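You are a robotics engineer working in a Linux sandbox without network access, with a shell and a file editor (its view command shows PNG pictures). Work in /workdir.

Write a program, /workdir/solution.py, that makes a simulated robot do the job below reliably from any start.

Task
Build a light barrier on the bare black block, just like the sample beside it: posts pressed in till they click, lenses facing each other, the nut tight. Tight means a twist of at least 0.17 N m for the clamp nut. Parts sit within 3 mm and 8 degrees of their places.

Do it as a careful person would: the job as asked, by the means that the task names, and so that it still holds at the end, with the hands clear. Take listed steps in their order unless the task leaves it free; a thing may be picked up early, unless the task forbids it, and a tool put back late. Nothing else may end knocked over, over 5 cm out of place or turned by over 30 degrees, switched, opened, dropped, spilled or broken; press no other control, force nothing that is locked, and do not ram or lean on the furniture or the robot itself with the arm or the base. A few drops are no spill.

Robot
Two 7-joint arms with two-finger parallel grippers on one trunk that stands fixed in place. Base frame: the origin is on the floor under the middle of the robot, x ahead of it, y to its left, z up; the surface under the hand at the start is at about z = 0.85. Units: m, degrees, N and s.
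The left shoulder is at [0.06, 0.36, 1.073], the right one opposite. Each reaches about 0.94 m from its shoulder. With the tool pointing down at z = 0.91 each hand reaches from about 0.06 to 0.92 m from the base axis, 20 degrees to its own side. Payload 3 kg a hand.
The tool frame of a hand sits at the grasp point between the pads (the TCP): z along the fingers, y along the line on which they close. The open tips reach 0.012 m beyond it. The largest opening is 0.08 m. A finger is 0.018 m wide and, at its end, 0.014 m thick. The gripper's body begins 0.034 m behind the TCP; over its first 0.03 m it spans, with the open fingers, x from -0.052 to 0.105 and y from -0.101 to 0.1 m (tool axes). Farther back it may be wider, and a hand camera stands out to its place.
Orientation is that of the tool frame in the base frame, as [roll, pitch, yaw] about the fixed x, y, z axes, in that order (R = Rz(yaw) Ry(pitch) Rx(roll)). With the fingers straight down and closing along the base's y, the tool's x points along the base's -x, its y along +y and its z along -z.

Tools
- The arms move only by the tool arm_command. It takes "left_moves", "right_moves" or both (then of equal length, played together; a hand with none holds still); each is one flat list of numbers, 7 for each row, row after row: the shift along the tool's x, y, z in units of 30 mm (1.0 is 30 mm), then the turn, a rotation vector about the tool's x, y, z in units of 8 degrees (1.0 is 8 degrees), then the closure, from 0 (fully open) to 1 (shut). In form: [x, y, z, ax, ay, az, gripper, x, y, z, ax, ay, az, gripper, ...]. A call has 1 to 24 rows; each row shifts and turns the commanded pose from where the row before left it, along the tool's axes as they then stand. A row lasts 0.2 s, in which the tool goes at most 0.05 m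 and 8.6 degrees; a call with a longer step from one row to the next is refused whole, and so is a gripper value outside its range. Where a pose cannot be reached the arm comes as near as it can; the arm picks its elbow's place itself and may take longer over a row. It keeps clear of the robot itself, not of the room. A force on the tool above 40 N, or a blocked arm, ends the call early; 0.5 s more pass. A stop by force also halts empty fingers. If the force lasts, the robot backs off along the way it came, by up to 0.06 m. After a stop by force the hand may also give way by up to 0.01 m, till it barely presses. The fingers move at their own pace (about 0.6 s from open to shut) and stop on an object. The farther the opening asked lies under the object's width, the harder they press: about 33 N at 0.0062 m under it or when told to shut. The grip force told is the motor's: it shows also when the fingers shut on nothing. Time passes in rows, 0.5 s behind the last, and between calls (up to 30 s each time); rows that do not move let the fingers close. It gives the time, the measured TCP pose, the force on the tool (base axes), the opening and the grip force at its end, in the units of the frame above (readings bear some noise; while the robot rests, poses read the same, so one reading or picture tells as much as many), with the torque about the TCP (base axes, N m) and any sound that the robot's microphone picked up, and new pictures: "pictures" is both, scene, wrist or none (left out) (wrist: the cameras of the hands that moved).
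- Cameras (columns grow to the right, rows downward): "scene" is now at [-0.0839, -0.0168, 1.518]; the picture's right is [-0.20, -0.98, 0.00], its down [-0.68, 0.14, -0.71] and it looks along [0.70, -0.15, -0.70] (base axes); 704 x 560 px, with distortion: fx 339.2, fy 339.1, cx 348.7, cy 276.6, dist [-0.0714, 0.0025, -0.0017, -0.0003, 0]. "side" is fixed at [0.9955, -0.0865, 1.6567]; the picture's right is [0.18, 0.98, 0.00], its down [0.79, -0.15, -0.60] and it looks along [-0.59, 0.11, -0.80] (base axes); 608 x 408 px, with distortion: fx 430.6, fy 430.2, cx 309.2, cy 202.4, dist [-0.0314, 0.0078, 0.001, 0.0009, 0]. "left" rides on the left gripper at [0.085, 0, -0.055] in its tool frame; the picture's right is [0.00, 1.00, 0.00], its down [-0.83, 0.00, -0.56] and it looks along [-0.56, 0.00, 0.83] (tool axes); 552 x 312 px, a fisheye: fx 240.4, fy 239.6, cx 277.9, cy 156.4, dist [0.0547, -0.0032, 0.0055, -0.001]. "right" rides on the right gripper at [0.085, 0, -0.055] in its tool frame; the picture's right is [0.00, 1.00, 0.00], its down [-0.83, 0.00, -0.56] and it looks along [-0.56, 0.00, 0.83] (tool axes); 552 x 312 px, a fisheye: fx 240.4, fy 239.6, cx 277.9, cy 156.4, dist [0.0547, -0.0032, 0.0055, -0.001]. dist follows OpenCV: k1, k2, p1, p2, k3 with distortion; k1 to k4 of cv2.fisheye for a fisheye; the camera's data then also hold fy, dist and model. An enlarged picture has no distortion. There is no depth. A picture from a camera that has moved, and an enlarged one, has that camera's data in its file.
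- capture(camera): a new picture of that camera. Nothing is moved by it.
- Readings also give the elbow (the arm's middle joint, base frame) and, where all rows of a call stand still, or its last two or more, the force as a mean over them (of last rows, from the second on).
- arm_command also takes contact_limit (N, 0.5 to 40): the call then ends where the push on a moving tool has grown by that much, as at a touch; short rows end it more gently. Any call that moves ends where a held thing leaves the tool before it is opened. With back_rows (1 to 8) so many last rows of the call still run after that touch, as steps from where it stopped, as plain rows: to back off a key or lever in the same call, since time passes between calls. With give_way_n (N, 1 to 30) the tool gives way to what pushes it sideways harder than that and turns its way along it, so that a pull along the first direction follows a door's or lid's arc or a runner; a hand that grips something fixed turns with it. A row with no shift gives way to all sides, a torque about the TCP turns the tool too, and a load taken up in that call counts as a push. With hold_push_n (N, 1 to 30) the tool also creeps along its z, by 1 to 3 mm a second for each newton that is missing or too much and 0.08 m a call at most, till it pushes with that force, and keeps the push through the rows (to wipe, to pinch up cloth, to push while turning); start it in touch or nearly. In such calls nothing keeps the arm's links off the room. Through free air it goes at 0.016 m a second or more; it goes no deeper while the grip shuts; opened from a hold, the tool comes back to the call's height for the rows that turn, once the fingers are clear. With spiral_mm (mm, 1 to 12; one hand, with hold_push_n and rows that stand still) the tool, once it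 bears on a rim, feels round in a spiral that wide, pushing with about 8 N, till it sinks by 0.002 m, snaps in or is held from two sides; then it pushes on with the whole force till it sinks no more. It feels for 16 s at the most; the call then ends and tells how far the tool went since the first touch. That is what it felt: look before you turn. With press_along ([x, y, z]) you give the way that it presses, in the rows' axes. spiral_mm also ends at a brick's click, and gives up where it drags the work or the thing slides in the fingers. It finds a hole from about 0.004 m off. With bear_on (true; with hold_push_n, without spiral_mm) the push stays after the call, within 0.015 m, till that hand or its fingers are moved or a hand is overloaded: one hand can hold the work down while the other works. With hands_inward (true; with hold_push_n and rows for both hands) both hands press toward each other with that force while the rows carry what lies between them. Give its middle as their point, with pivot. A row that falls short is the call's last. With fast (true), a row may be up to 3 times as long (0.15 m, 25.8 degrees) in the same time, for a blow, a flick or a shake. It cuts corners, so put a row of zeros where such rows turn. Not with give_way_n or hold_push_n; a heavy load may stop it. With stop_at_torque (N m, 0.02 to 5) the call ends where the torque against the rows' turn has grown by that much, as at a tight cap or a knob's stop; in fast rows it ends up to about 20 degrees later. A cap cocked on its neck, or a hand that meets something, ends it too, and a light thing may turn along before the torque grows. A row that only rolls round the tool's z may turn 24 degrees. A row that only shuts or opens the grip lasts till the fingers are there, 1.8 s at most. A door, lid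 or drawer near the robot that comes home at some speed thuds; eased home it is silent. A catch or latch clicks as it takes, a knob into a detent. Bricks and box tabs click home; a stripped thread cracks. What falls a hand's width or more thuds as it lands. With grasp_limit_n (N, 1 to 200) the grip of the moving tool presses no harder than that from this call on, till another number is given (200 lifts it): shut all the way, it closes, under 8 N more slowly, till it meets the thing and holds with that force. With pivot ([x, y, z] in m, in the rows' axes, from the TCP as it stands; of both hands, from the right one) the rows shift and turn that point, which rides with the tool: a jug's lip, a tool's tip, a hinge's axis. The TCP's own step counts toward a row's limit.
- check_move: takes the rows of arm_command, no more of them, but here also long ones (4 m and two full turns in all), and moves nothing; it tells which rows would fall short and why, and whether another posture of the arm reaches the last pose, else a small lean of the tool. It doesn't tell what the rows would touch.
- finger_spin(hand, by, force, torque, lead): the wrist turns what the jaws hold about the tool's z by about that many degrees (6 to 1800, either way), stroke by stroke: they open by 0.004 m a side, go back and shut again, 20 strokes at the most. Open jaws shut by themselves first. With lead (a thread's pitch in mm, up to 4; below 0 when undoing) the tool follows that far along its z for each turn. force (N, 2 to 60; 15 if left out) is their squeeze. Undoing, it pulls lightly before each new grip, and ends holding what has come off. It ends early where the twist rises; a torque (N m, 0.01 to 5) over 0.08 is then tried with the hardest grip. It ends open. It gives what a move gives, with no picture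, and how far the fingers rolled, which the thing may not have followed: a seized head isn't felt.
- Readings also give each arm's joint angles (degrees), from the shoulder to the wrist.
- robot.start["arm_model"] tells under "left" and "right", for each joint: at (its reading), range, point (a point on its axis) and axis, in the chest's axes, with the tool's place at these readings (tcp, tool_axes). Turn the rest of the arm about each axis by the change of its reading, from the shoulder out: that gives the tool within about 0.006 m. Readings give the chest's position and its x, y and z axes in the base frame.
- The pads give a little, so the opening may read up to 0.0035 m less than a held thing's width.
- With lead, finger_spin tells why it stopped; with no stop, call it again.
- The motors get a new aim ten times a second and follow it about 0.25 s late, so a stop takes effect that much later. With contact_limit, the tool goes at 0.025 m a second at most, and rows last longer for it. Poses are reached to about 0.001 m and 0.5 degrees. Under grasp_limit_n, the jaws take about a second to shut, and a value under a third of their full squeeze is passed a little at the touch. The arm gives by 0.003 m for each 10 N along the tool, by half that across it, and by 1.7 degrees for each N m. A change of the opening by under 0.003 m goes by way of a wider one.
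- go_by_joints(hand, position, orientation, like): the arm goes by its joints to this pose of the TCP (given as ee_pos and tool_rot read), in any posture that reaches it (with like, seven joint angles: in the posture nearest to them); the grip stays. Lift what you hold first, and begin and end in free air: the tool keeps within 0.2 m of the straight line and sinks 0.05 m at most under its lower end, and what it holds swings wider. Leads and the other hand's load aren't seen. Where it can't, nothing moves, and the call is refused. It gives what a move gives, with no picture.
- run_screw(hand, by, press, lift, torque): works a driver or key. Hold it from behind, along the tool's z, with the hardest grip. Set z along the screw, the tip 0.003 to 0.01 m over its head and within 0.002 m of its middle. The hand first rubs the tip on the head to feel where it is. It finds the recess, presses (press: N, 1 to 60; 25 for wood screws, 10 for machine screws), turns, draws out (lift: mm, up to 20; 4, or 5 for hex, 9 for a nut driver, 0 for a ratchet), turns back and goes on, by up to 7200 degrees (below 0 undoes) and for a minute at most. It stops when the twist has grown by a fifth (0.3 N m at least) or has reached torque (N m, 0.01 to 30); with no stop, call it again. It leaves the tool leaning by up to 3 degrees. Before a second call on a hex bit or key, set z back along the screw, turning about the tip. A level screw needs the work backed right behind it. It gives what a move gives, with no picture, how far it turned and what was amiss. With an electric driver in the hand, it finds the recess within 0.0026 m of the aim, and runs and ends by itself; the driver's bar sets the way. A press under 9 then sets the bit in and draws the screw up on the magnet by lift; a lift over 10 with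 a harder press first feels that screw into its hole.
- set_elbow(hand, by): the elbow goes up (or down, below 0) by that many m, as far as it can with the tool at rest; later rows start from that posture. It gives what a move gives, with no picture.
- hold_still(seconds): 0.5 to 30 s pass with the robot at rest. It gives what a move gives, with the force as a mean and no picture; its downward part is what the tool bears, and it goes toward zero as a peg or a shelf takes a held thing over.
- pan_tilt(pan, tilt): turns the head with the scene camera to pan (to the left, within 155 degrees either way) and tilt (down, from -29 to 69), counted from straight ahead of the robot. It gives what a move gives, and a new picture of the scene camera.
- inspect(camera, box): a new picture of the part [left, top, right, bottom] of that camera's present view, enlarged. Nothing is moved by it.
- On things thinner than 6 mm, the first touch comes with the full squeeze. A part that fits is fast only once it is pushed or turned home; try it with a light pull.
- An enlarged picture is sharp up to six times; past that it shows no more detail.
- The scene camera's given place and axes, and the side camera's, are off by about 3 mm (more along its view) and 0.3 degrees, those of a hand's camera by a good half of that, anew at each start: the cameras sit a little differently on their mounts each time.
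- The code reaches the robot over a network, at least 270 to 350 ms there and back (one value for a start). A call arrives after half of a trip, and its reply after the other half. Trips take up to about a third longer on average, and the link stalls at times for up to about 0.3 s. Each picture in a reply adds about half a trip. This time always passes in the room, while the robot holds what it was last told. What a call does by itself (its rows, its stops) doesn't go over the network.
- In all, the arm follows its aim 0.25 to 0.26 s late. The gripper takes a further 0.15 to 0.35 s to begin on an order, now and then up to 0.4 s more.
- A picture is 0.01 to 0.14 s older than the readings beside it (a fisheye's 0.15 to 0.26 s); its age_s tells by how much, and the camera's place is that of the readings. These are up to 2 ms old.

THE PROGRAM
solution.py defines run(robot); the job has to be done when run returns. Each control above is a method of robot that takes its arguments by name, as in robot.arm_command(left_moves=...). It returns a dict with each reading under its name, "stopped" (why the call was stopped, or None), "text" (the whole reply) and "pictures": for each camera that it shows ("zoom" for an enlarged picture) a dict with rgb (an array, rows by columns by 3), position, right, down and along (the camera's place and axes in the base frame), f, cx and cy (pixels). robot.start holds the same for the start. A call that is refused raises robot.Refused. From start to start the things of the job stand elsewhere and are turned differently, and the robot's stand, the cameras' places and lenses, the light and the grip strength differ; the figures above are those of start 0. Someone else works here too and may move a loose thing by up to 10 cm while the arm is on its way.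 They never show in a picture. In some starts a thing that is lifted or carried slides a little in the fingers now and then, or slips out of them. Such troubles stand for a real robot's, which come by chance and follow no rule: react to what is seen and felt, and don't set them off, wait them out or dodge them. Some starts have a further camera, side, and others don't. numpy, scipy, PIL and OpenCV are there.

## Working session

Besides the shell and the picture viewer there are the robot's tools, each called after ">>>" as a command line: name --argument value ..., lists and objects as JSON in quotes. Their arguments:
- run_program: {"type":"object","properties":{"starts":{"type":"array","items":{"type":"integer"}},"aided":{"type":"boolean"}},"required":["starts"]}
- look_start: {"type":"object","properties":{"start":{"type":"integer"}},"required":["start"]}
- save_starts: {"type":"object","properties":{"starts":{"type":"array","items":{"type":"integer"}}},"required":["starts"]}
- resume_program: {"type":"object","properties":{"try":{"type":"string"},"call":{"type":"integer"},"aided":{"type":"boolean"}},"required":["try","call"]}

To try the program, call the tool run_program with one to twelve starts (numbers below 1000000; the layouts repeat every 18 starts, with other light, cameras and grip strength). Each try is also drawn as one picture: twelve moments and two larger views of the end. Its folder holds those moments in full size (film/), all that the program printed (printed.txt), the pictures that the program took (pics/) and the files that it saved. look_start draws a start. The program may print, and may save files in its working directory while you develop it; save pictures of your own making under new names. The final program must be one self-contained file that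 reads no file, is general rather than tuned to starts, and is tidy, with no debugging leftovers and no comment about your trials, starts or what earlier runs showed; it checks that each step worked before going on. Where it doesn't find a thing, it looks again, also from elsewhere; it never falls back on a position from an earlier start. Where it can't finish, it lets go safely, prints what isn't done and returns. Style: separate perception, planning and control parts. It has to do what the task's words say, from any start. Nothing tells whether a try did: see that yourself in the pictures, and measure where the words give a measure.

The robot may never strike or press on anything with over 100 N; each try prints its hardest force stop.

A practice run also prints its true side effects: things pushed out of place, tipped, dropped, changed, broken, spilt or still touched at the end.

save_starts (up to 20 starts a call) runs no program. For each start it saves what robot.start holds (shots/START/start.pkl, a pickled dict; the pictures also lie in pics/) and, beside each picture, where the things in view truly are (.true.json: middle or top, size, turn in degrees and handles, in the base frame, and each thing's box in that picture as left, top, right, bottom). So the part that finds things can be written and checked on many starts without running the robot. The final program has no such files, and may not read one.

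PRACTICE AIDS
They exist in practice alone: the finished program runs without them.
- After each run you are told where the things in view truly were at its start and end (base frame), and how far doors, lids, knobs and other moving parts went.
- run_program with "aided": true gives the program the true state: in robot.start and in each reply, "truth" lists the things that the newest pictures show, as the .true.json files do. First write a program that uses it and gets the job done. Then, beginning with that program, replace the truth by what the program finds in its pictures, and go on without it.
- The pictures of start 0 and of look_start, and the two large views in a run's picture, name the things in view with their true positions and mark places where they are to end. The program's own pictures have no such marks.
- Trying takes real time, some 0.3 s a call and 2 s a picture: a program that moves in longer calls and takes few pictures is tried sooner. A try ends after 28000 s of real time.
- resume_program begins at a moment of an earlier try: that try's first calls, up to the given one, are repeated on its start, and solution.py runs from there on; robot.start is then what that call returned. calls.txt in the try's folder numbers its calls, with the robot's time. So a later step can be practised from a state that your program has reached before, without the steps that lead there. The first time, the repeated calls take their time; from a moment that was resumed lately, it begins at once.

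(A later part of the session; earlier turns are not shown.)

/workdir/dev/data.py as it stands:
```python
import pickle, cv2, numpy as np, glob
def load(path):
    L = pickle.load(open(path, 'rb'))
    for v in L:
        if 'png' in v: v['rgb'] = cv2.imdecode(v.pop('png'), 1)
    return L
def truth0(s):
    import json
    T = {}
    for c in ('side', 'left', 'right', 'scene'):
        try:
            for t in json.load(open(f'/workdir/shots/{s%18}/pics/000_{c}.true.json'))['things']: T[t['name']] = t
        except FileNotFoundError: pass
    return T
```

```bash
cd /workdir && mkdir -p src && cat > src/a_kit.py <<'E'
"""Builds the light barrier on the bare block after the sample beside it.

The file has five parts: the drawing of the kit, perception, planning, control and the job.
Lengths are in mm and angles in degrees; only the calls to the robot use metres.
"""
import itertools
from dataclasses import dataclass, field

import cv2
import numpy as np
from numpy.linalg import inv, norm
from scipy.ndimage import map_coordinates
from scipy.optimize import least_squares
from scipy.spatial.transform import Rotation


class Trouble(Exception):
    """A step did not work."""


# ======================================================================================
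# Geometry and the drawing of the kit
# ======================================================================================

def frame(x=0.0, y=0.0, z=0.0, yaw=0.0, pitch=0.0, roll=0.0):
    """A pose as a 4 x 4 matrix."""
    pose = np.eye(4)
    if yaw or pitch or roll:
        pose[:3, :3] = Rotation.from_euler('xyz', [roll, pitch, yaw], degrees=True).as_matrix()
    pose[:3, 3] = x, y, z
    return pose


def carry(pose, points):
    """Points given in the frame `pose`, as seen from outside it."""
    return np.asarray(points, float) @ pose[:3, :3].T + pose[:3, 3]


def wrap(angle, period=360.0):
    return (angle + period / 2) % period - period / 2


def yaw_of(pose):
    return np.degrees(np.arctan2(pose[1, 0], pose[0, 0]))


def apart(one, other):
    """The distance between the origins of two poses."""
    return norm(one[:3, 3] - other[:3, 3])


def twist(one, other):
    """The angle between two poses."""
    return np.degrees(Rotation.from_matrix(one[:3, :3].T @ other[:3, :3]).magnitude())


def grid(xs, ys, zs):
    return np.array(list(itertools.product(xs, ys, zs)), float)


def box_corners(size, bevel=(0.0, 0.0, 0.0)):
    """The corners of a bevelled box that stands on its origin."""
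    signs = grid((-1, 1), (-1, 1), (-1, 1))
    half = np.array(size) / 2
    faces = [signs * (half - np.array(bevel) * (np.arange(3) != axis)) for axis in range(3)]
    return np.concatenate(faces) + [0, 0, half[2]]


def ring(x, y, z, radius, count=24):
    angles = np.linspace(0, 2 * np.pi, count, endpoint=False)
    return np.stack([x + radius * np.cos(angles), y + radius * np.sin(angles), np.full(count, z)], 1)


@dataclass(frozen=True, eq=False)
class Part:
    """A loose part. Its origin is the middle of its underside."""
    name: str
    size: tuple
    colour: str
    corners: np.ndarray
    period: float           # its outline repeats after this turn


HEAD_CORNERS = box_corners((16, 16, 20), (0.4, 0.4, 0.4))
AMPLIFIER = Part('amplifier', (40, 27, 18), 'yellow', box_corners((40, 27, 18), (1, 1, 1)), 180)
STRAP = Part('clamp strap', (63, 18, 9), 'green', box_corners((63, 18, 9), (1.5, 1.5, 0)), 180)
NUT = Part('clamp nut', (24, 24, 15), 'brass',
           np.concatenate([ring(0, 0, 0.3, 11.8), ring(0, 0, 14.7, 11.8)]), 15)
SENDER = Part('sender head', (16, 16, 20), 'red', HEAD_CORNERS, 90)
RECEIVER = Part('receiver head', (16, 16, 20), 'blue', HEAD_CORNERS, 90)
POST = Part('post', (12, 16, 61), 'clear', box_corners((12, 16, 52)), 180)
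LOOSE_PARTS = (AMPLIFIER, STRAP, NUT, SENDER, RECEIVER)

TABLE = 850.0
WORK_AREA = ((190, 960), (-370, 430))
BLOCK_SIZE = (130, 80, 28)
POCKET, STUD, PIN = (-20, -18), (17, -18), (43, -18)
SOCKETS = ((-40, 22), (40, 22))
STUD_TOP, PIN_TOP, COLLAR_TOP = 68, 57, 46
RIMS = ((*POCKET, 34, 45.9, 32.85), (*SOCKETS[0], 37, 18.5, 22.5), (*SOCKETS[1], 37, 18.5, 22.5))
HOLDER_SIZE = (90, 44, 8)
HOLDER_SEATS = (frame(-24, 0, 8), frame(24, 0, 8))
STRAP_HOLES = ((22.5, 0, 9), (-3.5, 0, 9))
AMPLIFIER_LAMP = (-15.5, 8.5, 18)
LENS_ROOT = (8, 0, 14)

# Where the parts belong, in the block's frame. A lens points along its head's x.
AMPLIFIER_SEAT = frame(*POCKET, 28)
STRAP_SEAT = frame(20.5, -18, COLLAR_TOP)
NUT_SEAT = frame(*STUD, 55)
POST_SEATS = tuple(frame(*socket, 28) for socket in SOCKETS)
HEAD_SEATS = (frame(*SOCKETS[0], 80), frame(*SOCKETS[1], 80, yaw=180))
CLAMP = ((AMPLIFIER, AMPLIFIER_SEAT), (STRAP, STRAP_SEAT), (NUT, NUT_SEAT))
E
python3 - <<'E'
import sys; sys.path.insert(0,'dev')
from data import *
import numpy as np
np.set_printoptions(precision=2,suppress=True,linewidth=200)
for s in (1,2,3,4,5,6):
    L=load(f'runs/013_start{s}/log.pkl'); T=truth0(s); out=[]
    for v in L[1:2]+L[-5:]:
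        a=L[6 if v['tag']!='scenezoom' else 1]['rgb'].reshape(-1,3).astype(float); l=a.mean(1); lo,hi=np.percentile(l,[70,90]); m=np.median(a[(l>=lo)&(l<=hi)],0)
        hsv=cv2.cvtColor((v['rgb']/m).astype(np.float32),cv2.COLOR_RGB2HSV)
        for n in ('sender head','receiver head','clamp nut','fibre amplifier','clamp strap'):
            if v['tag'] not in (n,'scenezoom'): continue
            d=np.array(T[n]['centre'])-v['position']; z=d@v['along']; u=v['cx']+v['f']*(d@v['right'])/z; w=v['cy']+v['f']*(d@v['down'])/z; r=int(v['f']/z*0.016)
            p=hsv[max(0,int(w)-r):int(w)+r,int(u)-r:int(u)+r].reshape(-1,3); p=p[(p[:,1]>0.35)&(p[:,2]>0.3)]; p[:,0]=(p[:,0]+40)%360-40
            q=np.percentile(p,[5,50,95],axis=0); out.append(f"{n[:3]+n[-3:]} h{q[0,0]:.0f}/{q[1,0]:.0f}/{q[2,0]:.0f} s{q[0,1]:.2f}/{q[1,1]:.2f} v{q[0,2]:.1f}/{q[2,2]:.1f}")
    print(s,' | '.join(out[:5])); print('  ',' | '.join(out[5:]))
E
```

```text
1 senead h-2/1/4 s0.44/0.53 v0.5/1.2 | recead h222/223/226 s0.41/0.52 v0.4/1.1 | clanut h39/41/43 s0.40/0.58 v0.5/1.2 | fibier h49/52/53 s0.43/0.50 v0.9/1.2 | clarap h140/143/144 s0.41/0.51 v0.3/0.8
   senead h-0/1/2 s0.49/0.62 v0.7/1.1 | recead h221/225/228 s0.38/0.47 v0.4/0.9 | clanut h36/41/48 s0.45/0.56 v0.5/1.4 | fibier h49/50/52 s0.48/0.55 v0.6/1.3 | clarap h141/143/144 s0.47/0.52 v0.5/1.0
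2 senead h-0/1/5 s0.41/0.58 v0.3/1.1 | recead h219/222/223 s0.41/0.51 v0.3/1.1 | clanut h42/46/50 s0.40/0.53 v0.4/1.1 | fibier h49/50/55 s0.40/0.45 v0.5/1.1 | clarap h142/143/145 s0.39/0.51 v0.3/1.0
   senead h-3/-1/1 s0.48/0.56 v0.5/0.9 | recead h221/224/227 s0.39/0.52 v0.5/1.2 | clanut h37/43/46 s0.36/0.42 v0.4/1.2 | fibier h50/51/52 s0.49/0.57 v0.6/1.2 | clarap h142/144/145 s0.44/0.53 v0.3/0.9
3 senead h-1/1/3 s0.40/0.63 v0.5/1.2 | recead h221/223/226 s0.42/0.52 v0.3/1.1 | clanut h39/41/43 s0.42/0.58 v0.5/1.4 | fibier h49/50/53 s0.45/0.49 v0.7/1.4 | clarap h140/143/144 s0.40/0.51 v0.5/1.1
   senead h-2/-0/2 s0.46/0.62 v0.6/1.1 | recead h222/224/228 s0.38/0.55 v0.4/1.1 | clanut h37/41/42 s0.45/0.63 v0.7/1.2 | fibier h49/51/52 s0.46/0.56 v0.7/1.2 | clarap h140/144/145 s0.41/0.52 v0.4/1.1
4 senead h-1/1/5 s0.43/0.61 v0.5/1.2 | recead h220/223/224 s0.43/0.53 v0.4/1.1 | clanut h40/45/47 s0.36/0.40 v0.4/1.2 | fibier h46/47/53 s0.38/0.41 v0.6/1.2 | clarap h141/143/145 s0.40/0.50 v0.4/0.8
   senead h-3/-2/1 s0.45/0.54 v0.5/1.1 | recead h222/225/227 s0.46/0.50 v0.4/0.9 | clanut h36/41/46 s0.44/0.55 v0.5/1.4 | fibier h49/51/53 s0.47/0.55 v0.6/1.3 | clarap h143/144/145 s0.45/0.51 v0.6/0.9
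5 senead h-1/1/5 s0.44/0.56 v0.4/1.2 | recead h219/223/225 s0.40/0.49 v0.3/1.1 | clanut h41/47/50 s0.37/0.43 v0.4/1.2 | fibier h48/50/54 s0.39/0.44 v0.5/1.2 | clarap h142/143/145 s0.38/0.52 v0.6/1.0
   senead h-2/-1/2 s0.40/0.54 v0.4/0.9 | recead h221/226/228 s0.37/0.46 v0.3/0.8 | clanut h36/41/48 s0.38/0.54 v0.4/1.3 | fibier h48/51/52 s0.46/0.57 v0.5/1.1 | clarap h139/143/144 s0.44/0.52 v0.3/0.9
6 senead h-1/1/3 s0.42/0.59 v0.5/1.2 | recead h220/222/229 s0.36/0.53 v0.5/1.2 | clanut h40/41/45 s0.41/0.58 v0.5/1.2 | fibier h46/52/54 s0.36/0.61 v0.6/1.2 | clarap h141/143/144 s0.38/0.50 v0.5/0.9
   senead h-2/-0/2 s0.46/0.55 v0.5/1.1 | recead h221/223/225 s0.42/0.55 v0.5/1.3 | clanut h37/51/54 s0.37/0.49 v0.5/1.3 | fibier h49/51/52 s0.43/0.59 v0.6/1.3 | clarap h142/144/144 s0.48/0.53 v0.6/1.0
```

```bash
cd /workdir && cat > src/b_see.py <<'E'


# ======================================================================================
# Perception
# ======================================================================================

# For each colour: its hue, the spread of that hue, and the mix of red, green and blue
# that sets it off against the table, the block and the other parts.
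COLOURS = {
    'red': (0, 18, (1, -1, 0)),
    'blue': (224, 16, (-0.5, -0.5, 1)),
    'green': (143, 18, (-1, 1, 0)),
    'yellow': (46, 17, (1, 0, -1)),
    'brass': (44, 17, (1, 0, -1)),
}
GREYS = {'light': (1 / 3, 1 / 3, 1 / 3), 'dark': (-1 / 3, -1 / 3, -1 / 3)}


def table_colour(rgb):
    """The colour of the table, which is the bright, dull stuff that fills most pictures."""
    pixels = rgb[::3, ::3].reshape(-1, 3).astype(np.float32)
    pixels = pixels[(pixels.min(1) > 0.55 * pixels.max(1)) & (pixels.max(1) < 252)]
    if len(pixels) < 100:
        return np.full(3, 200.0)
    light = pixels.mean(1)
    low, high = np.percentile(light, [72, 92])
    return np.median(pixels[(light >= low) & (light <= high)], 0)


class Picture:
    """An enlarged picture, scaled so that the table is white, with its camera's pose."""

    def __init__(self, data, camera, white):
        self.rgb = data['rgb'].astype(np.float32) / np.float32(white)
        self.camera = camera
        self.focal = data['f']
        self.middle = np.array([data['cx'], data['cy']])
        self.shape = self.rgb.shape[:2]
        self.hsv = cv2.cvtColor(cv2.GaussianBlur(self.rgb, (0, 0), 0.7), cv2.COLOR_RGB2HSV)
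        self._tones = {}

    @property
    def eye(self):
        return self.camera[:3, 3]

    def pixels(self, points):
        """The pixels of points that are given in the camera's frame."""
        return self.middle + self.focal * points[..., :2] / np.maximum(points[..., 2:], 5.0)

    def project(self, points):
        return self.pixels(carry(inv(self.camera), points))

    def on_level(self, pixel, height):
        """The point at this height that the pixel shows."""
        ray = self.camera[:3, :3] @ np.append((np.asarray(pixel) - self.middle) / self.focal, 1)
        return self.eye + ray * (height - self.eye[2]) / min(ray[2], -1e-3)

    def scale(self, point):
        """Pixels to the millimetre at this point."""
        return self.focal / max(carry(inv(self.camera), point)[2], 5.0)

    def shows(self, pixels, border=3):
        return np.all((pixels > border) & (pixels < np.array(self.shape[::-1]) - 1 - border), -1)

    def tone(self, colour):
        if colour not in self._tones:
            mix = GREYS[colour] if colour in GREYS else COLOURS[colour][2]
            self._tones[colour] = cv2.GaussianBlur(self.rgb @ np.float32(mix), (0, 0), 0.8)
        return self._tones[colour]

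    def mask(self, colour):
        hue, spread, _ = COLOURS[colour]
        return ((np.abs(wrap(self.hsv[..., 0] - hue)) < spread) & (self.hsv[..., 1] > 0.24)
                & (self.tone(colour) > 0.11)).astype(np.uint8)

    def cover(self, bodies, margin=0):
        """A mask of what convex bodies, given by their corners, cover in the picture."""
        covered = np.zeros(self.shape, np.uint8)
        for corners in bodies:
            hull = cv2.convexHull(np.clip(self.project(corners), -9999, 9999).astype(np.int32))
            cv2.fillConvexPoly(covered, hull, 1)
            if margin:
                cv2.polylines(covered, [hull], True, 1, int(2 * margin) + 1)
        return covered

    def mean(self, layer, points):
        """The mean of a layer over those of the points that the picture shows, or None."""
        pixels = self.project(points)
        pixels = pixels[self.shows(pixels, 1)]
        return float(sample(layer, pixels).mean()) if len(pixels) else None


def sample(layer, pixels):
    return map_coordinates(layer, [pixels[..., 1], pixels[..., 0]], np.float32, 1, 'nearest')


def disc(diameter):
    return cv2.getStructuringElement(cv2.MORPH_ELLIPSE, (2 * max(int(diameter / 2), 1) + 1,) * 2)


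# ---- Fitting outlines to edges ---------------------------------------------------------

def along_polygon(corners, spacing, shortest=0.0):
    """Points along a closed polygon, away from its corners, and its directions there."""
    points, directions = [], []
    for start, end in zip(corners, np.roll(corners, -1, 0)):
        length = norm(end - start)
        if length > shortest:
            count = max(int(length / spacing), 1)
            shares = (np.arange(count) + 1) / (count + 1)
            points.append(start + shares[:, None] * (end - start))
            directions.append(np.tile((end - start) / length, (count, 1)))
    return np.concatenate(points), np.concatenate(directions)


def silhouette(corners, spacing=1.5):
    """The outline of a convex body, as a function of its pose in the camera's frame."""
    def outline(seen):
        points = carry(seen, corners)
        flat = (1000 * points[:, :2] / points[:, 2:]).astype(np.float32)
        hull = cv2.convexHull(flat, clockwise=True, returnPoints=False).ravel()
        return along_polygon(corners[hull], spacing, 2.5)
    return outline


def block_outline(_seen):
    """The outer edges of the white rims and of the steel collars."""
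    shapes = [np.array([[x + a / 2 * i, y + b / 2 * j, z] for i, j in ((1, 1), (-1, 1), (-1, -1), (1, -1))])
              for x, y, z, a, b in RIMS]
    shapes += [ring(*place, COLLAR_TOP, 6.35, 14) for place in (STUD, PIN)]
    return tuple(map(np.concatenate, zip(*(along_polygon(shape, 2.5) for shape in shapes))))


def find_edges(picture, colour, points, directions, span, hidden):
    """Searches across an outline, given in the camera's frame, for the step into `colour`.

    Returns the edges' pixels, the normals, which points are in view and which found an edge.
    """
    pixels = picture.pixels(points)
    along = picture.pixels(points + 0.1 * directions) - pixels
    inward = along[:, ::-1] * [1, -1] / np.maximum(norm(along, axis=1, keepdims=True), 1e-9)
    reach = max(span * picture.focal / np.median(points[:, 2]), 1.5)
    offsets = np.arange(-reach - 1.5, reach + 1.51, 0.5)
    profile = sample(picture.tone(colour), pixels[:, None] + offsets[:, None] * inward[:, None])
    steps = profile[:, 4:] - profile[:, :-4]
    strongest = steps.max(1, keepdims=True)
    peaks = (steps[:, 1:-1] >= np.maximum(steps[:, :-2], steps[:, 2:])) & (steps[:, 1:-1] > 0.6 * strongest)
    best = np.where(peaks, np.abs(offsets[3:-3]), np.inf).argmin(1) + 1
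    before, peak, after = (steps[np.arange(len(best)), best + i] for i in (-1, 0, 1))
    shift = offsets[2:-2][best] + 0.25 * (before - after) / np.minimum(before - 2 * peak + after, -1e-6)
    in_view = picture.shows(pixels)
    if hidden is not None:
        in_view &= sample(hidden, pixels) < 0.1
    found = in_view & peaks.any(1) & (peak > 0.035)
    return pixels + np.where(found, shift, 0)[:, None] * inward, inward, in_view, found


@dataclass
class Fit:
    values: np.ndarray
    matched: int            # outline points that lie on an edge
    share: float            # their share of those in view
    pose: np.ndarray = None


def fit_outline(pictures, colour, outline, seen_as, leeway, spans, hidden=None):
    """Finds the values for which `outline`, at the poses seen_as(values, picture), meets the edges.

    `leeway` is how far each value is expected to lie from zero; `spans` are the distances over
    which edges are sought, round by round; `hidden` masks what else stands before the outline.
    """
    values = np.zeros(len(leeway))
    for span in spans:
        matches, in_view = [], 0
        for picture, mask in zip(pictures, hidden or itertools.repeat(None)):
            seen = seen_as(values, picture)
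            points, directions = outline(seen)
            edges, normals, visible, found = find_edges(
                picture, colour, carry(seen, points), directions @ seen[:3, :3].T, span, mask)
            matches.append((picture, points[found], edges[found], normals[found]))
            in_view += visible.sum()

        def misses(trial):
            gaps = []
            for picture, points, edges, normals in matches:
                placed = carry(seen_as(trial, picture), points)
                gaps.append(((picture.pixels(placed) - edges) * normals).sum(1) * placed[:, 2] / picture.focal)
            return np.concatenate(gaps + [0.15 * trial / leeway])

        result = least_squares(misses, values, loss='cauchy', f_scale=max(0.12 * span, 0.12),
                               x_scale=np.array(leeway, float), max_nfev=12)
        values = result.x
    tolerance = max(0.4, 0.8 / pictures[0].focal * seen_as(values, pictures[0])[2, 3])
    matched = int((np.abs(result.fun[:-len(leeway)]) < tolerance).sum())
    return Fit(values, matched, matched / max(in_view, 1))


def fit_standing(pictures, colour, outline, guess, spans, hidden=None, free_height=False):
    """Fits the place and the turn, and on request the height, of a thing that stands as in `guess`."""
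    def pose(values):
        shift = frame(*(guess[:3, 3] + [values[0], values[1], values[3] if free_height else 0]), yaw=values[2])
        return shift @ frame(*-guess[:3, 3]) @ guess

    fit = fit_outline(pictures, colour, outline, lambda values, picture: inv(picture.camera) @ pose(values),
                      (4, 4, 6, 4) if free_height else (4, 4, 6), spans, hidden)
    fit.pose = pose(fit.values)
    return fit


def fit_block(pictures, guess, spans=(4, 2.5, 1.2, 0.7), hidden=None):
    return fit_standing(pictures, 'light', block_outline, guess, spans, hidden)


def fit_holder(pictures, guess, hidden=None):
    outline = silhouette(box_corners(HOLDER_SIZE, (0.5, 0.5, 0.5)), 2)
    return fit_standing(pictures, 'dark', outline, guess, (4, 2.5, 1.5, 0.8), hidden)


def fit_part(pictures, part, guess, spans=(2.5, 1.2, 0.7), hidden=None, free_height=False):
    return fit_standing(pictures, part.colour, silhouette(part.corners), guess, spans, hidden, free_height)


def fit_camera_mount(pictures, block):
    """From views of the block at several turns of the hand, how its camera really sits.

    The fit's pose is the correction, in the camera's frame.
    """
    def correction(values):
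        return frame(*values[:3], *values[3:6])

    def seen_as(values, picture):
        return inv(picture.camera @ correction(values)) @ block @ frame(*values[6:8], yaw=values[8])

    fit = fit_outline(pictures, 'light', block_outline, seen_as,
                      (1.5, 1.5, 1.5, 0.2, 0.2, 0.2, 5, 5, 3), (5, 3.5, 2, 1, 0.7))
    fit.pose = correction(fit.values)
    return fit


# ---- Searching the table for the block, the sample and the holder -----------------------

def search_pattern(picture, groups, area, avoid=()):
    """The pose on the table, within `area`, at which the picture fits a pattern best, and its score.

    Each group is (layer, points): the layer should be 1 at these points of the thing. The score
    is the geometric mean over the groups. Poses that stand near those in `avoid` are left out.
    """
    step, border = 3.0, 30
    xs, ys = (np.arange(low - border * step, high + border * step, step) for low, high in area)
    plane = np.stack([*np.meshgrid(xs, ys, indexing='ij'), np.zeros((len(xs), len(ys)))], -1)
    flattened = []
    for layer, points in groups:
        pixels = picture.project(plane + [0, 0, TABLE + points[:, 2].mean()])
        flattened.append(sample(layer, pixels) * picture.shows(pixels, 0))
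    inner = plane[border:-border, border:-border]
    allowed = np.ones(inner.shape[:2], np.float32)
    for other in avoid:
        allowed *= norm(inner[..., :2] - other[:2, 3], axis=-1) > 55
    best = (-1.0, None)
    for yaw in range(0, 360, 5):
        score = allowed.copy()
        for flat, (_, points) in zip(flattened, groups):
            cells = np.round(carry(frame(yaw=yaw), points)[:, :2] / step).astype(int) + border
            score *= sum(flat[i:i + len(inner), j:j + inner.shape[1]] for i, j in cells) / len(cells) + 0.02
        cell = np.unravel_index(score.argmax(), score.shape)
        if score[cell] > best[0]:
            best = (score[cell], frame(*inner[cell][:2], TABLE, yaw))
    return best[1], best[0] ** (1 / len(groups))


def area_scale(picture, area):
    return picture.scale([*np.mean(area, 1), TABLE])


def top_points(part, seat):
    length, width, height = part.size
    return carry(seat, grid(np.linspace(-0.3, 0.3, 4) * length, (-0.25 * width, 0.25 * width), [height]))


def search_block(picture, area, mounted=(), avoid=()):
    """Looks for a black block with white rims that bears the `mounted` (part, seat) pairs."""
    scale = area_scale(picture, area)
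    light = picture.tone('light')
    ground = cv2.morphologyEx(light, cv2.MORPH_OPEN, disc(6 * scale))
    ridges = cv2.dilate(np.clip((light - ground) / 0.25, 0, 1), disc(3 * scale))
    black = np.clip((0.62 - cv2.blur(light, disc(3 * scale).shape)) / 0.15, 0, 1)
    bare = np.concatenate([grid(np.linspace(-59, 59, 9), [0, 37], [28]), grid([-59, 59], [-34, -18, 18], [28]),
                           grid([] if mounted else [-20, 0, 20], [20], [28]).reshape(-1, 3),
                           grid([] if mounted else [-30, -10], [-18], [28]).reshape(-1, 3)])
    groups = [(black, bare)] * 2
    for x, y, z, length, width in RIMS[1:] if mounted else RIMS:
        corners = np.array([[x + (length / 2 - 1) * i, y + (width / 2 - 1) * j, z]
                            for i, j in ((1, 1), (-1, 1), (-1, -1), (1, -1))])
        groups.append((ridges, along_polygon(corners, 5.5)[0]))
    for part, seat in mounted:
        colour = picture.mask(part.colour)
        if part in (SENDER, RECEIVER):
            colour = picture.mask('red') | picture.mask('blue')
        if part is not POST:
            groups.append((cv2.dilate(colour, disc(3 * scale)), top_points(part, seat)))
    return search_pattern(picture, groups, area, avoid)


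def search_sample(picture, area):
    return search_block(picture, area, CLAMP + tuple(zip((SENDER, RECEIVER), HEAD_SEATS)))


def read_heads(picture, sample_pose):
    """Which head the sample bears on each post, or None if that does not show."""
    heads = []
    for seat in HEAD_SEATS:
        shares = {head: picture.mean(picture.mask(head.colour), top_points(head, sample_pose @ seat)) or 0
                  for head in (SENDER, RECEIVER)}
        heads += [head for head, share in shares.items() if share > 0.4]
    return heads if len(heads) == len(set(heads)) == 2 else None


def search_holder(picture, area, avoid=()):
    """Looks for a plain grey plate that has bright table all round it."""
    scale = area_scale(picture, area)
    light = picture.tone('light')
    brightest = cv2.dilate(light, disc(4 * scale))
    plain = np.clip((0.8 - brightest) / 0.1, 0, 1) * np.clip((light - 0.25) / 0.1, 0, 1)
    plain *= picture.hsv[..., 1] < 0.3
    table = np.clip((cv2.dilate(light, disc(6 * scale)) - 0.65) / 0.15, 0, 1)
    groups = [(plain, grid(np.linspace(-40, 40, 9), [-17, 17], [8])),
              (plain, grid([-40, -6, 0, 6, 40], [-8, 0, 8], [8]))]
    groups += [(table, grid(np.linspace(-40, 40, 9), [side], [4])) for side in (-30, 30)]
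    groups += [(table, grid([side], np.linspace(-18, 18, 5), [4])) for side in (-53, 53)]
    return search_pattern(picture, groups, area, avoid)


# ---- Finding the coloured parts -----------------------------------------------------------

COMPASS = ring(0, 0, 0, 1, 24)[:, :2]


def match_blob(picture, corners, period, blob, level):
    """The pose in which a convex body at height `level` has the blob's outline, and the misfit."""
    extents = (blob @ COMPASS.T).max(0) + 0.3
    middle = (corners.min(0) + corners.max(0)) / 2
    place = picture.on_level(2 * COMPASS.T @ extents / len(COMPASS), level + middle[2]) - [0, 0, middle[2]]
    best = (np.inf, None)
    for yaw in np.arange(0, period, 3.0):
        pose = frame(*place, yaw)
        gaps = extents - (picture.project(carry(pose, corners)) @ COMPASS.T).max(0)
        shift = 2 * COMPASS.T @ gaps / len(COMPASS)
        misfit = np.sqrt(np.mean((gaps - COMPASS @ shift) ** 2))
        if misfit < best[0]:
            centre = picture.on_level(picture.project(place + [0, 0, middle[2]]) + shift, level + middle[2])
            best = (misfit, frame(*centre[:2], level, yaw))
    return best[1], best[0] / picture.scale(place)


def find_part(picture, part, area, taken=()):
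    """The pose of a part that stands on the table in `area`, but for its outline's symmetry, or None.

    Colour that belongs to the convex bodies in `taken` is passed over.
    """
    scale = area_scale(picture, area)
    mask = cv2.morphologyEx(picture.mask(part.colour), cv2.MORPH_CLOSE, disc(1.5 * scale))
    if part in (AMPLIFIER, NUT):    # the cables are yellow too, but thin
        mask = cv2.morphologyEx(mask, cv2.MORPH_OPEN, disc(7 * scale))
    covered = picture.cover(taken, 3 * scale)
    best = (0.09 * max(part.size[:2]) ** 0.5 + 0.7 + 0.5 / scale, None)
    for contour in cv2.findContours(mask, cv2.RETR_EXTERNAL, cv2.CHAIN_APPROX_NONE)[0]:
        blob = contour[:, 0]
        if len(blob) < 30 * scale or not picture.shows(blob, 0).all() or sample(covered, blob).mean() > 0.6:
            continue
        if part is NUT and np.percentile(sample(picture.hsv[..., 0], blob), 25) > 48:
            continue
        pose, misfit = match_blob(picture, part.corners, part.period, blob, TABLE)
        if misfit < best[0] and all(low <= at <= high for at, (low, high) in zip(pose[:2, 3], area)):
            best = (misfit, pose)
    return best[1]


def spot_contrast(picture, layer, pose, spot, radius):
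    """How far the layer at a round spot on a part's top lies above its surroundings."""
    inside = picture.mean(layer, carry(pose, ring(*spot, 0.4 * radius, 8)))
    around = picture.mean(layer, carry(pose, ring(*spot, radius + 1.8, 16)))
    return 0.0 if inside is None or around is None else inside - around


def face_forward(picture, part, pose):
    """Of the two ways round that the outline allows, the one that the marks on top show, or None."""
    ways = (pose, pose @ frame(yaw=180))
    if part is AMPLIFIER:
        marks = [spot_contrast(picture, picture.tone('red'), way, AMPLIFIER_LAMP, 1.7) for way in ways]
    else:
        marks = [-spot_contrast(picture, picture.tone('light'), way, STRAP_HOLES[0], 4) for way in ways]
    return ways[int(np.argmax(marks))] if abs(marks[0] - marks[1]) > 0.06 else None


def lens_evidence(picture, part, pose, hidden=None):
    """For each side of a head, a quarter turn apart: 1 if it shows the lens, -1 if it is bare, else 0."""
    colour = picture.mask(part.colour)
    evidence = np.zeros(4)
    for quarter in range(4):
        side = pose @ frame(yaw=90 * quarter)
        sight = carry(inv(side), picture.eye) - LENS_ROOT
        patch = carry(side, LENS_ROOT + grid([0], (-2, 0, 2), (-2, 0, 2)))
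        if sight[0] / norm(sight) < 0.25 or (hidden is not None and picture.mean(hidden, patch)):
            continue
        share = picture.mean(colour, patch)
        if share is not None:
            evidence[quarter] = int(share < 0.25) - int(share > 0.85)
    return evidence
E
cat > dev/t_see.py <<'E'
import sys, time; sys.path.insert(0,'dev')
from data import *
exec(open('src/a_kit.py').read()+open('src/b_see.py').read())
np.set_printoptions(precision=2,suppress=True,linewidth=200)
NAME={AMPLIFIER:'fibre amplifier',STRAP:'clamp strap',NUT:'clamp nut',SENDER:'sender head',RECEIVER:'receiver head'}
def tpose(T,n):
    t=T[n]; P=frame(t['centre'][0]*1e3,t['centre'][1]*1e3,850,t['yaw'])
    return P@frame(x={'fibre amplifier':4.5,'sender head':-3.5,'receiver head':-3.5}.get(n,0))
def err(P,Q,per=360):
    return 'None' if P is None else '(%.1f %.1f %.1f)'%(*(P[:2,3]-Q[:2,3]),wrap(yaw_of(P)-yaw_of(Q),per))
def cam(v):
    C=np.eye(4); C[:3,:3]=Rotation.from_matrix(np.stack([v['right'],v['down'],v['along']],1)).as_matrix(); C[:3,3]=v['position']*1e3; return C
def near(P,r): return ((P[0,3]-r,P[0,3]+r),(P[1,3]-r,P[1,3]+r))
M = np.array([[0,1,0],[-.8267,0,-.5626],[-.5626,0,.8267]]).T
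if __name__=='__main__':
  for s in map(int,sys.argv[1:]):
    L=load(f'runs/013_start{s}/log.pkl'); T=truth0(s)
    if 'post holder' not in T: T['post holder']=dict(centre=[.778,-.079],yaw=-45)
    off=np.mean([(v['position']-v['p']-v['R']@[.085,0,-.055])*1e3 for v in L if 'p' in v],0)
    print('== start',s)
    for v in (L[1],L[3]):
        t0=time.time(); p=Picture(v,cam(v),table_colour(v['rgb']))
        S,ss=search_sample(p,WORK_AREA); B,bs=search_block(p,WORK_AREA,avoid=[S]); H,hs=search_holder(p,WORK_AREA,[S,B]); f=fit_block([p],B); g=fit_holder([p],H)
        taken=[carry(S@seat,part.corners) for part,seat in CLAMP+tuple(zip((SENDER,RECEIVER),HEAD_SEATS))]
        print(v['tag'],'S',err(S,tpose(T,'sample barrier')),'%.2f'%ss,[h.colour for h in read_heads(p,S) or []],'B',err(B,tpose(T,'barrier block')),'%.2f'%bs,err(f.pose,tpose(T,'barrier block')),'%.2f'%f.share,'H',err(H,tpose(T,'post holder'),180),'%.2f'%hs,err(g.pose,tpose(T,'post holder'),180),'%.2f'%g.share)
        print('    ',' '.join(q.colour+err(find_part(p,q,WORK_AREA,taken),tpose(T,NAME[q]),q.period) for q in LOOSE_PARTS),'%.1fs'%(time.time()-t0))
    V=L[4:]; P=[]
    for v in V:
        C=cam(v); C[:3,3]-=off; P.append(Picture(v,C,table_colour(v['rgb'])))
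    B=tpose(T,'barrier block')@frame(1.5,-1,0,1)
    m=fit_camera_mount(P[1:4],B)
    for p in P: p.camera=p.camera@m.pose
    print('mount',m.values[:6],'%.2f'%m.share,[err(fit_block([p],B).pose,tpose(T,'barrier block')) for p in P[1:4]])
    Hs=tpose(T,'post holder'); out=[]
    for p in P[4:6]:
        H,hs=search_holder(p,near(Hs,30)); g=fit_holder([p],H); out.append(f"{hs:.2f}{err(g.pose,Hs,180)}{g.share:.2f}")
    for v,p in zip(V[6:],P[6:]):
        q=[k for k in NAME if NAME[k]==v['tag']][0]; Q=tpose(T,v['tag']); G=find_part(p,q,near(Q,30))
        if G is None: out.append(q.colour+' None'); continue
        f=fit_part([p],q,G); F=f.pose; e=''
        if q in (AMPLIFIER,STRAP): F=face_forward(p,q,F)
        elif q is not NUT: e=str(lens_evidence(p,q,F@frame(yaw=round((yaw_of(Q)-yaw_of(F))/90)*90)).astype(int))
        out.append(f"{q.colour}{err(F,Q,360 if q in(AMPLIFIER,STRAP) else q.period)}{f.share:.2f}{e}")
    print('    ',' '.join(out))
E
python3 dev/t_see.py 1 2 3 4 5 6
```

```text
== start 1
scenezoom S (-6.0 0.0 -3.0) 0.81 ['red', 'blue'] B (-4.0 0.0 1.0) 0.85 (-4.5 0.4 -0.3) 0.92 H (-6.0 1.0 -2.0) 0.99 (-5.2 1.4 0.0) 0.65
     yellow(-3.0 0.4 1.0) green(-3.9 2.4 2.0) brass(-1.9 1.5 1.0) red(-1.5 0.7 -2.0) blue(-4.0 1.6 -2.0) 2.7s
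overzoom S (342.0 21.0 -113.0) 0.25 [] B (-1.0 0.0 1.0) 0.83 (-1.9 -0.3 -0.6) 0.64 H (-6.0 -2.0 -2.0) 0.97 (-1.4 -1.2 -0.4) 0.64
     yellowNone green(-0.5 -1.5 2.0) brass(-1.0 -0.8 -2.0) red(-0.7 0.2 1.0) blue(-0.8 -0.8 -5.0) 2.6s
mount [ 5.3  -0.89  0.71  2.74 -1.71 -0.25] 0.97 ['(0.2 -0.5 -3.8)', '(0.2 -0.5 -3.9)', '(0.2 -0.5 -3.9)']
     0.96(-5.4 0.7 -7.5)0.22 0.97(0.6 -0.7 -3.7)0.73 red(0.4 -0.2 -4.2)1.00[ 0 -1  0  0] blue(0.3 0.3 -3.4)1.00[ 0 -1  0  0] brass(0.2 -0.6 1.0)0.58 yellow(-0.0 -0.0 -3.9)0.89 green(0.1 -1.2 -3.7)0.96
== start 2
scenezoom S (7.0 5.0 -4.0) 0.81 ['red', 'blue'] B (9.0 4.0 0.0) 0.86 (10.6 3.5 0.7) 0.79 H (10.0 27.0 85.0) 0.86 (7.9 30.1 -87.8) 0.50
     yellow(7.7 2.5 -3.0) green(10.3 2.1 -1.0) brass(13.4 3.1 4.0) red(9.2 1.9 1.0) blue(10.0 3.0 1.0) 2.4s
overzoom S (595.0 -493.0 -39.0) 0.25 [] B (3.0 -2.0 0.0) 0.85 (2.3 -1.9 0.4) 0.82 H (-5.0 0.0 0.0) 0.99 (-3.3 -3.8 5.2) 0.45
     yellowNone green(3.0 -0.9 -1.0) brassNone red(2.7 -0.9 -5.0) blue(3.0 -1.0 1.0) 2.3s
mount [-1.32 -0.33 -2.49 -0.72  0.26 -0.13] 0.96 ['(0.2 0.0 1.3)', '(0.2 0.0 1.2)', '(0.2 0.1 1.2)']
     0.96(0.3 -0.3 0.5)0.49 0.90(0.1 -0.5 0.5)0.57 red(-0.6 0.1 -0.0)0.98[ 0  0  0 -1] blue(-0.3 -0.4 2.2)0.98[ 0  0 -1  0] brass(0.6 0.4 -0.7)0.56 yellow(0.2 -0.8 0.6)0.90 green(-0.4 0.0 0.5)0.99
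== start 3
scenezoom S (-1.0 -2.0 3.0) 0.80 ['red', 'blue'] B (0.0 0.0 1.0) 0.99 (-0.9 -1.4 -0.0) 0.62 H (2.0 -1.0 1.0) 0.98 (0.8 -1.7 0.5) 0.74
     yellow(0.0 -2.1 1.0) green(-0.1 -1.1 1.0) brass(2.4 -1.6 7.0) red(0.8 -2.5 3.0) blue(2.1 -2.8 3.0) 1.8s
overzoom S (2.0 4.0 -2.0) 0.49 [] B (0.0 3.0 1.0) 0.99 (0.8 2.4 0.0) 0.91 H (2.0 2.0 6.0) 0.97 (0.5 2.7 0.5) 0.73
     yellow(0.6 3.8 1.0) green(1.7 2.7 -2.0) brassNone red(0.2 3.0 -6.0) blue(1.7 3.5 12.0) 2.2s
mount [-5.44 -0.52 -0.31 -2.78  1.81 -0.03] 0.96 ['(0.7 0.0 3.5)', '(0.8 -0.1 3.5)', '(0.7 -0.1 3.5)']
     0.92(-0.3 0.7 3.7)0.74 0.97(0.2 0.4 3.8)0.56 red(0.9 2.8 4.7)0.98[ 0  0 -1 -1] blue(2.6 3.2 2.6)0.98[ 0 -1  0  0] brass(-0.3 -0.1 0.8)0.58 yellow(-0.4 -0.1 3.7)0.89 green(0.2 -0.0 3.0)0.88
== start 4
scenezoom S (-5.0 0.0 -2.0) 0.81 ['red', 'blue'] B (-7.0 2.0 -2.0) 0.89 (-6.1 2.5 0.1) 0.90 H (-15.0 3.0 0.0) 0.88 (-13.1 -0.3 0.4) 0.53
     yellow(-2.9 2.4 -2.0) green(-5.7 4.8 1.0) brass(-1.4 2.8 2.0) red(-4.8 3.8 2.0) blue(-3.5 3.7 0.0) 2.2s
overzoom S (-2.0 0.0 -2.0) 0.78 ['red', 'blue'] B (-4.0 -1.0 -2.0) 0.80 (-3.4 -0.1 -0.4) 0.88 H (-9.0 -3.0 0.0) 0.95 (-9.6 -5.1 -0.1) 0.63
     yellow(-1.7 -0.2 -2.0) green(-3.1 0.9 1.0) brassNone red(-3.0 -0.3 -7.0) blue(-0.9 -0.4 3.0) 2.5s
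mount [ 4.25 -0.58 -0.9   2.07 -1.32 -0.17] 0.97 ['(0.1 -0.1 -2.9)', '(0.0 -0.2 -2.9)', '(0.0 -0.1 -2.9)']
     1.01(-2.5 -3.9 -2.8)0.49 1.00(-3.5 -2.4 -2.7)0.56 red(-0.7 -0.6 -1.6)0.88[ 1 -1  0  0] blue(0.3 0.1 -3.0)1.00[ 0  0 -1  0] brass(-0.4 -0.9 -2.0)0.64 yellow(0.3 -0.8 -2.3)0.89 green(-2.6 -4.3 -2.0)0.98
== start 5
scenezoom S (3.0 0.0 -3.0) 0.82 ['red', 'blue'] B (6.0 -1.0 2.0) 0.92 (7.7 -0.7 1.2) 0.77 H (11.0 0.0 -4.0) 0.99 (10.4 -1.2 -0.2) 0.60
     yellow(6.1 -1.8 1.0) green(6.1 -0.9 0.0) brass(10.2 -2.1 -3.0) red(6.8 -2.5 -1.0) blue(8.3 -1.5 0.0) 2.5s
overzoom S (282.0 -27.0 -88.0) 0.25 [] B (0.0 -4.0 2.0) 0.87 (0.5 -2.4 0.4) 0.95 H (-1.0 -3.0 -4.0) 1.00 (-1.3 -2.7 -0.8) 0.58
     yellowNone greenNone brassNone red(0.9 -2.5 2.0) blue(1.4 -1.8 0.0) 2.3s
mount [-0.46 -0.58 -1.87  0.04  0.17 -0.19] 0.97 ['(0.5 0.1 0.6)', '(0.5 0.1 0.6)', '(0.5 0.1 0.5)']
     0.96(-3.0 0.5 -0.3)0.55 1.00(0.1 -1.1 -0.4)0.66 red(-0.2 -0.1 1.0)1.00[ 0  0 -1  0] blue(0.2 0.3 0.8)0.97[ 0  0 -1  0] brass(0.1 -0.5 0.7)0.64 yellow(0.4 -0.5 0.3)0.82 green(0.4 -0.3 0.5)1.00
== start 6
scenezoom S (2.0 -2.0 -5.0) 0.73 ['red', 'blue'] B (5.0 -4.0 -1.0) 0.77 (5.3 -2.8 -1.5) 0.79 H (-6.0 1.0 -7.0) 0.83 (-2.0 1.2 -4.8) 0.38
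     yellow(5.3 -2.0 3.0) green(4.6 -2.7 -2.0) brass(7.6 -3.0 7.0) red(4.9 -3.2 -3.0) blue(6.5 -3.2 -6.0) 2.3s
overzoom S (-4.0 1.0 -5.0) 0.65 ['red', 'blue'] B (-4.0 2.0 -1.0) 0.79 (-3.7 1.9 -0.1) 0.59 H (-9.0 1.0 3.0) 0.97 (-6.9 -2.1 3.4) 0.59
     yellow(-0.9 1.6 -3.0) green(-0.6 1.4 -2.0) brass(-1.2 1.0 1.0) red(-1.6 1.9 -6.0) blue(-2.6 2.3 0.0) 2.4s
mount [-0.01 -1.42 -0.65  0.44 -0.15 -0.34] 0.96 ['(-0.5 0.4 -0.8)', '(-0.6 0.3 -0.9)', '(-0.6 0.3 -0.9)']
     1.01(-0.1 -0.4 -0.2)0.57 1.00(-0.2 -0.2 -0.1)0.59 red(0.2 -0.3 -1.2)1.00[ 0  0 -1 -1] blue(-0.5 -0.9 1.6)0.94[ 0 -1 -1  0] brass(0.7 -0.6 -6.8)0.64 yellow(-0.7 -0.4 -0.9)0.95 green(0.3 -0.6 -0.8)0.76
```

```bash
cd /workdir && python3 - <<'E'
import re
s=open('src/b_see.py').read()
a=s.index("            return np.concatenate(gaps + [0.15")
b=s.index("    return Fit(values, matched")
s=s[:a]+'''            return np.concatenate(gaps)

        gaps = misses(values)
        slopes = np.stack([(misses(values + 0.01 * step) - gaps) / 0.01 for step in np.diag(leeway)], 1)
        change = np.zeros(len(leeway))
        for softness in np.array([3, 2, 1.5, 1, 1, 1]) * max(0.12 * span, 0.12):
            weighted = slopes.T / (1 + ((gaps + slopes @ change) / softness) ** 2) / 0.5 ** 2
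            change = -np.linalg.solve(weighted @ slopes + np.eye(len(leeway)), weighted @ gaps + values / leeway)
        values = values + change * leeway
    tolerance = max(0.4, 0.8 / pictures[0].focal * seen_as(values, pictures[0])[2, 3])
    matched = int((np.abs(misses(values)) < tolerance).sum())
'''+s[b:]
s=s.replace("    values = np.zeros(len(leeway))\n","    leeway = np.array(leeway, float)\n    values = np.zeros(len(leeway))\n")
s=s.replace("(1.5, 1.5, 1.5, 0.2, 0.2, 0.2, 5, 5, 3)","(1, 1, 1, 0.1, 0.1, 0.1, 5, 5, 3)")
open('src/b_see.py','w').write(s)
s=open('src/a_kit.py').read().replace("from scipy.optimize import least_squares\n",""); open('src/a_kit.py','w').write(s)
E
python3 dev/t_see.py 1 2 3 4 5 6 | grep -A1 mount
cat > dev/t2.py <<'E'
from t_see import *
out=[]
for s in (1,2,4,5,6):
    L=load(f'runs/013_start{s}/log.pkl'); T=truth0(s)
    if 'post holder' not in T: T['post holder']=dict(centre=[.778,-.079],yaw=-45)
    H=tpose(T,'post holder'); row=[]
    for v in (L[1],L[3],L[8],L[9]):
        p=Picture(v,cam(v),table_colour(v['rgb'])); g=np.arange(-80,80,.4); X,Y=np.meshgrid(g,-g[75:-75])
        uv=p.project(carry(H,np.stack([X,Y,0*X+8],-1))).astype(np.float32)
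        row.append(np.clip(cv2.remap(p.rgb,uv[...,0],uv[...,1],cv2.INTER_CUBIC)*210,0,255).astype(np.uint8))
    out.append(np.hstack(row))
cv2.imwrite('pics/a.png',np.vstack(out)[...,::-1])
E
python3 dev/t2.py
```

```text
mount [ 0.59 -0.43  0.62  0.03  0.04 -0.02] 0.95 ['(0.4 -0.1 -0.6)', '(0.5 -0.5 -0.6)', '(0.2 -0.3 -0.7)']
     0.96(-2.6 1.1 -0.3)0.50 0.97(0.7 -0.9 -0.3)0.73 red(0.7 -0.3 -0.8)1.00[ 0 -1  0  0] blue(0.2 0.1 0.0)1.00[ 0 -1  0  0] brass(-0.1 -0.7 7.1)0.55 yellow(0.3 -0.2 -0.6)0.88 green(0.6 -0.5 -0.5)0.97
--
mount [-0.58 -0.   -2.39 -0.03 -0.04 -0.02] 0.97 ['(0.3 -0.1 0.5)', '(0.2 0.0 0.5)', '(0.3 0.1 0.4)']
     0.96(0.1 -0.2 -0.3)0.49 0.90(-0.2 0.1 -0.3)0.54 red(-0.6 0.0 -0.7)1.00[ 0  0  0 -1] blue(-0.3 -0.4 1.4)0.97[ 0  0 -1  0] brass(0.5 0.4 7.0)0.55 yellow(0.3 -0.9 -0.2)0.90 green(-0.3 0.1 -0.3)0.99
--
mount [-0.61 -0.67 -0.37 -0.02 -0.02 -0.  ] 0.94 ['(0.7 0.2 0.2)', '(0.6 -0.1 0.2)', '(0.5 0.2 0.2)']
     0.92(-0.4 0.9 0.4)0.74 0.96(0.1 0.4 0.5)0.57 red(-0.7 -0.2 1.2)0.98[ 0  0 -1 -1] blue(0.2 0.7 -0.7)0.98[ 0 -1  0  0] brass(-0.4 -0.0 -4.3)0.59 yellow(-0.2 -0.1 0.4)0.89 green(0.0 -0.0 -0.3)0.88
--
mount [ 0.78 -0.27 -0.94  0.02  0.04 -0.02] 0.97 ['(-0.1 -0.2 -0.5)', '(-0.0 -0.3 -0.4)', '(-0.1 -0.2 -0.5)']
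     1.00(-1.7 0.4 -0.3)0.53 0.99(-1.7 0.6 -0.2)0.57 red(-0.3 -0.2 0.6)0.88[ 1 -1  0  0] blue(0.4 -0.1 -0.6)1.00[ 0  0 -1  0] brass(-0.1 -0.6 -0.5)0.62 yellow(0.5 -0.6 0.2)0.91 green(0.2 0.1 0.5)0.98
--
mount [ 0.03 -0.1  -1.8   0.02  0.03 -0.03] 0.97 ['(0.6 0.1 0.6)', '(0.6 0.1 0.5)', '(0.6 0.1 0.5)']
     0.96(-3.0 0.4 -0.4)0.55 0.99(0.1 -1.0 -0.4)0.65 red(-0.2 -0.1 0.8)0.98[ 0  0 -1  0] blue(0.3 0.2 0.8)1.00[ 0  0 -1  0] brass(0.1 -0.4 0.3)0.59 yellow(0.3 -0.4 0.2)0.82 green(0.4 -0.3 0.5)1.00
--
mount [-0.34 -0.47 -0.68  0.01  0.   -0.04] 0.96 ['(-0.5 0.4 -0.3)', '(-0.5 0.2 -0.4)', '(-0.6 0.3 -0.4)']
     1.02(-1.3 1.2 0.2)0.60 1.01(-1.5 1.5 0.3)0.69 red(0.2 -0.2 -0.7)1.00[ 0  0 -1 -1] blue(-0.6 0.4 0.2)1.00[ 0 -1 -1  0] brass(0.6 -0.5 3.8)0.67 yellow(-0.8 -0.4 -0.4)0.92 green(0.3 -0.4 -0.3)0.75
```

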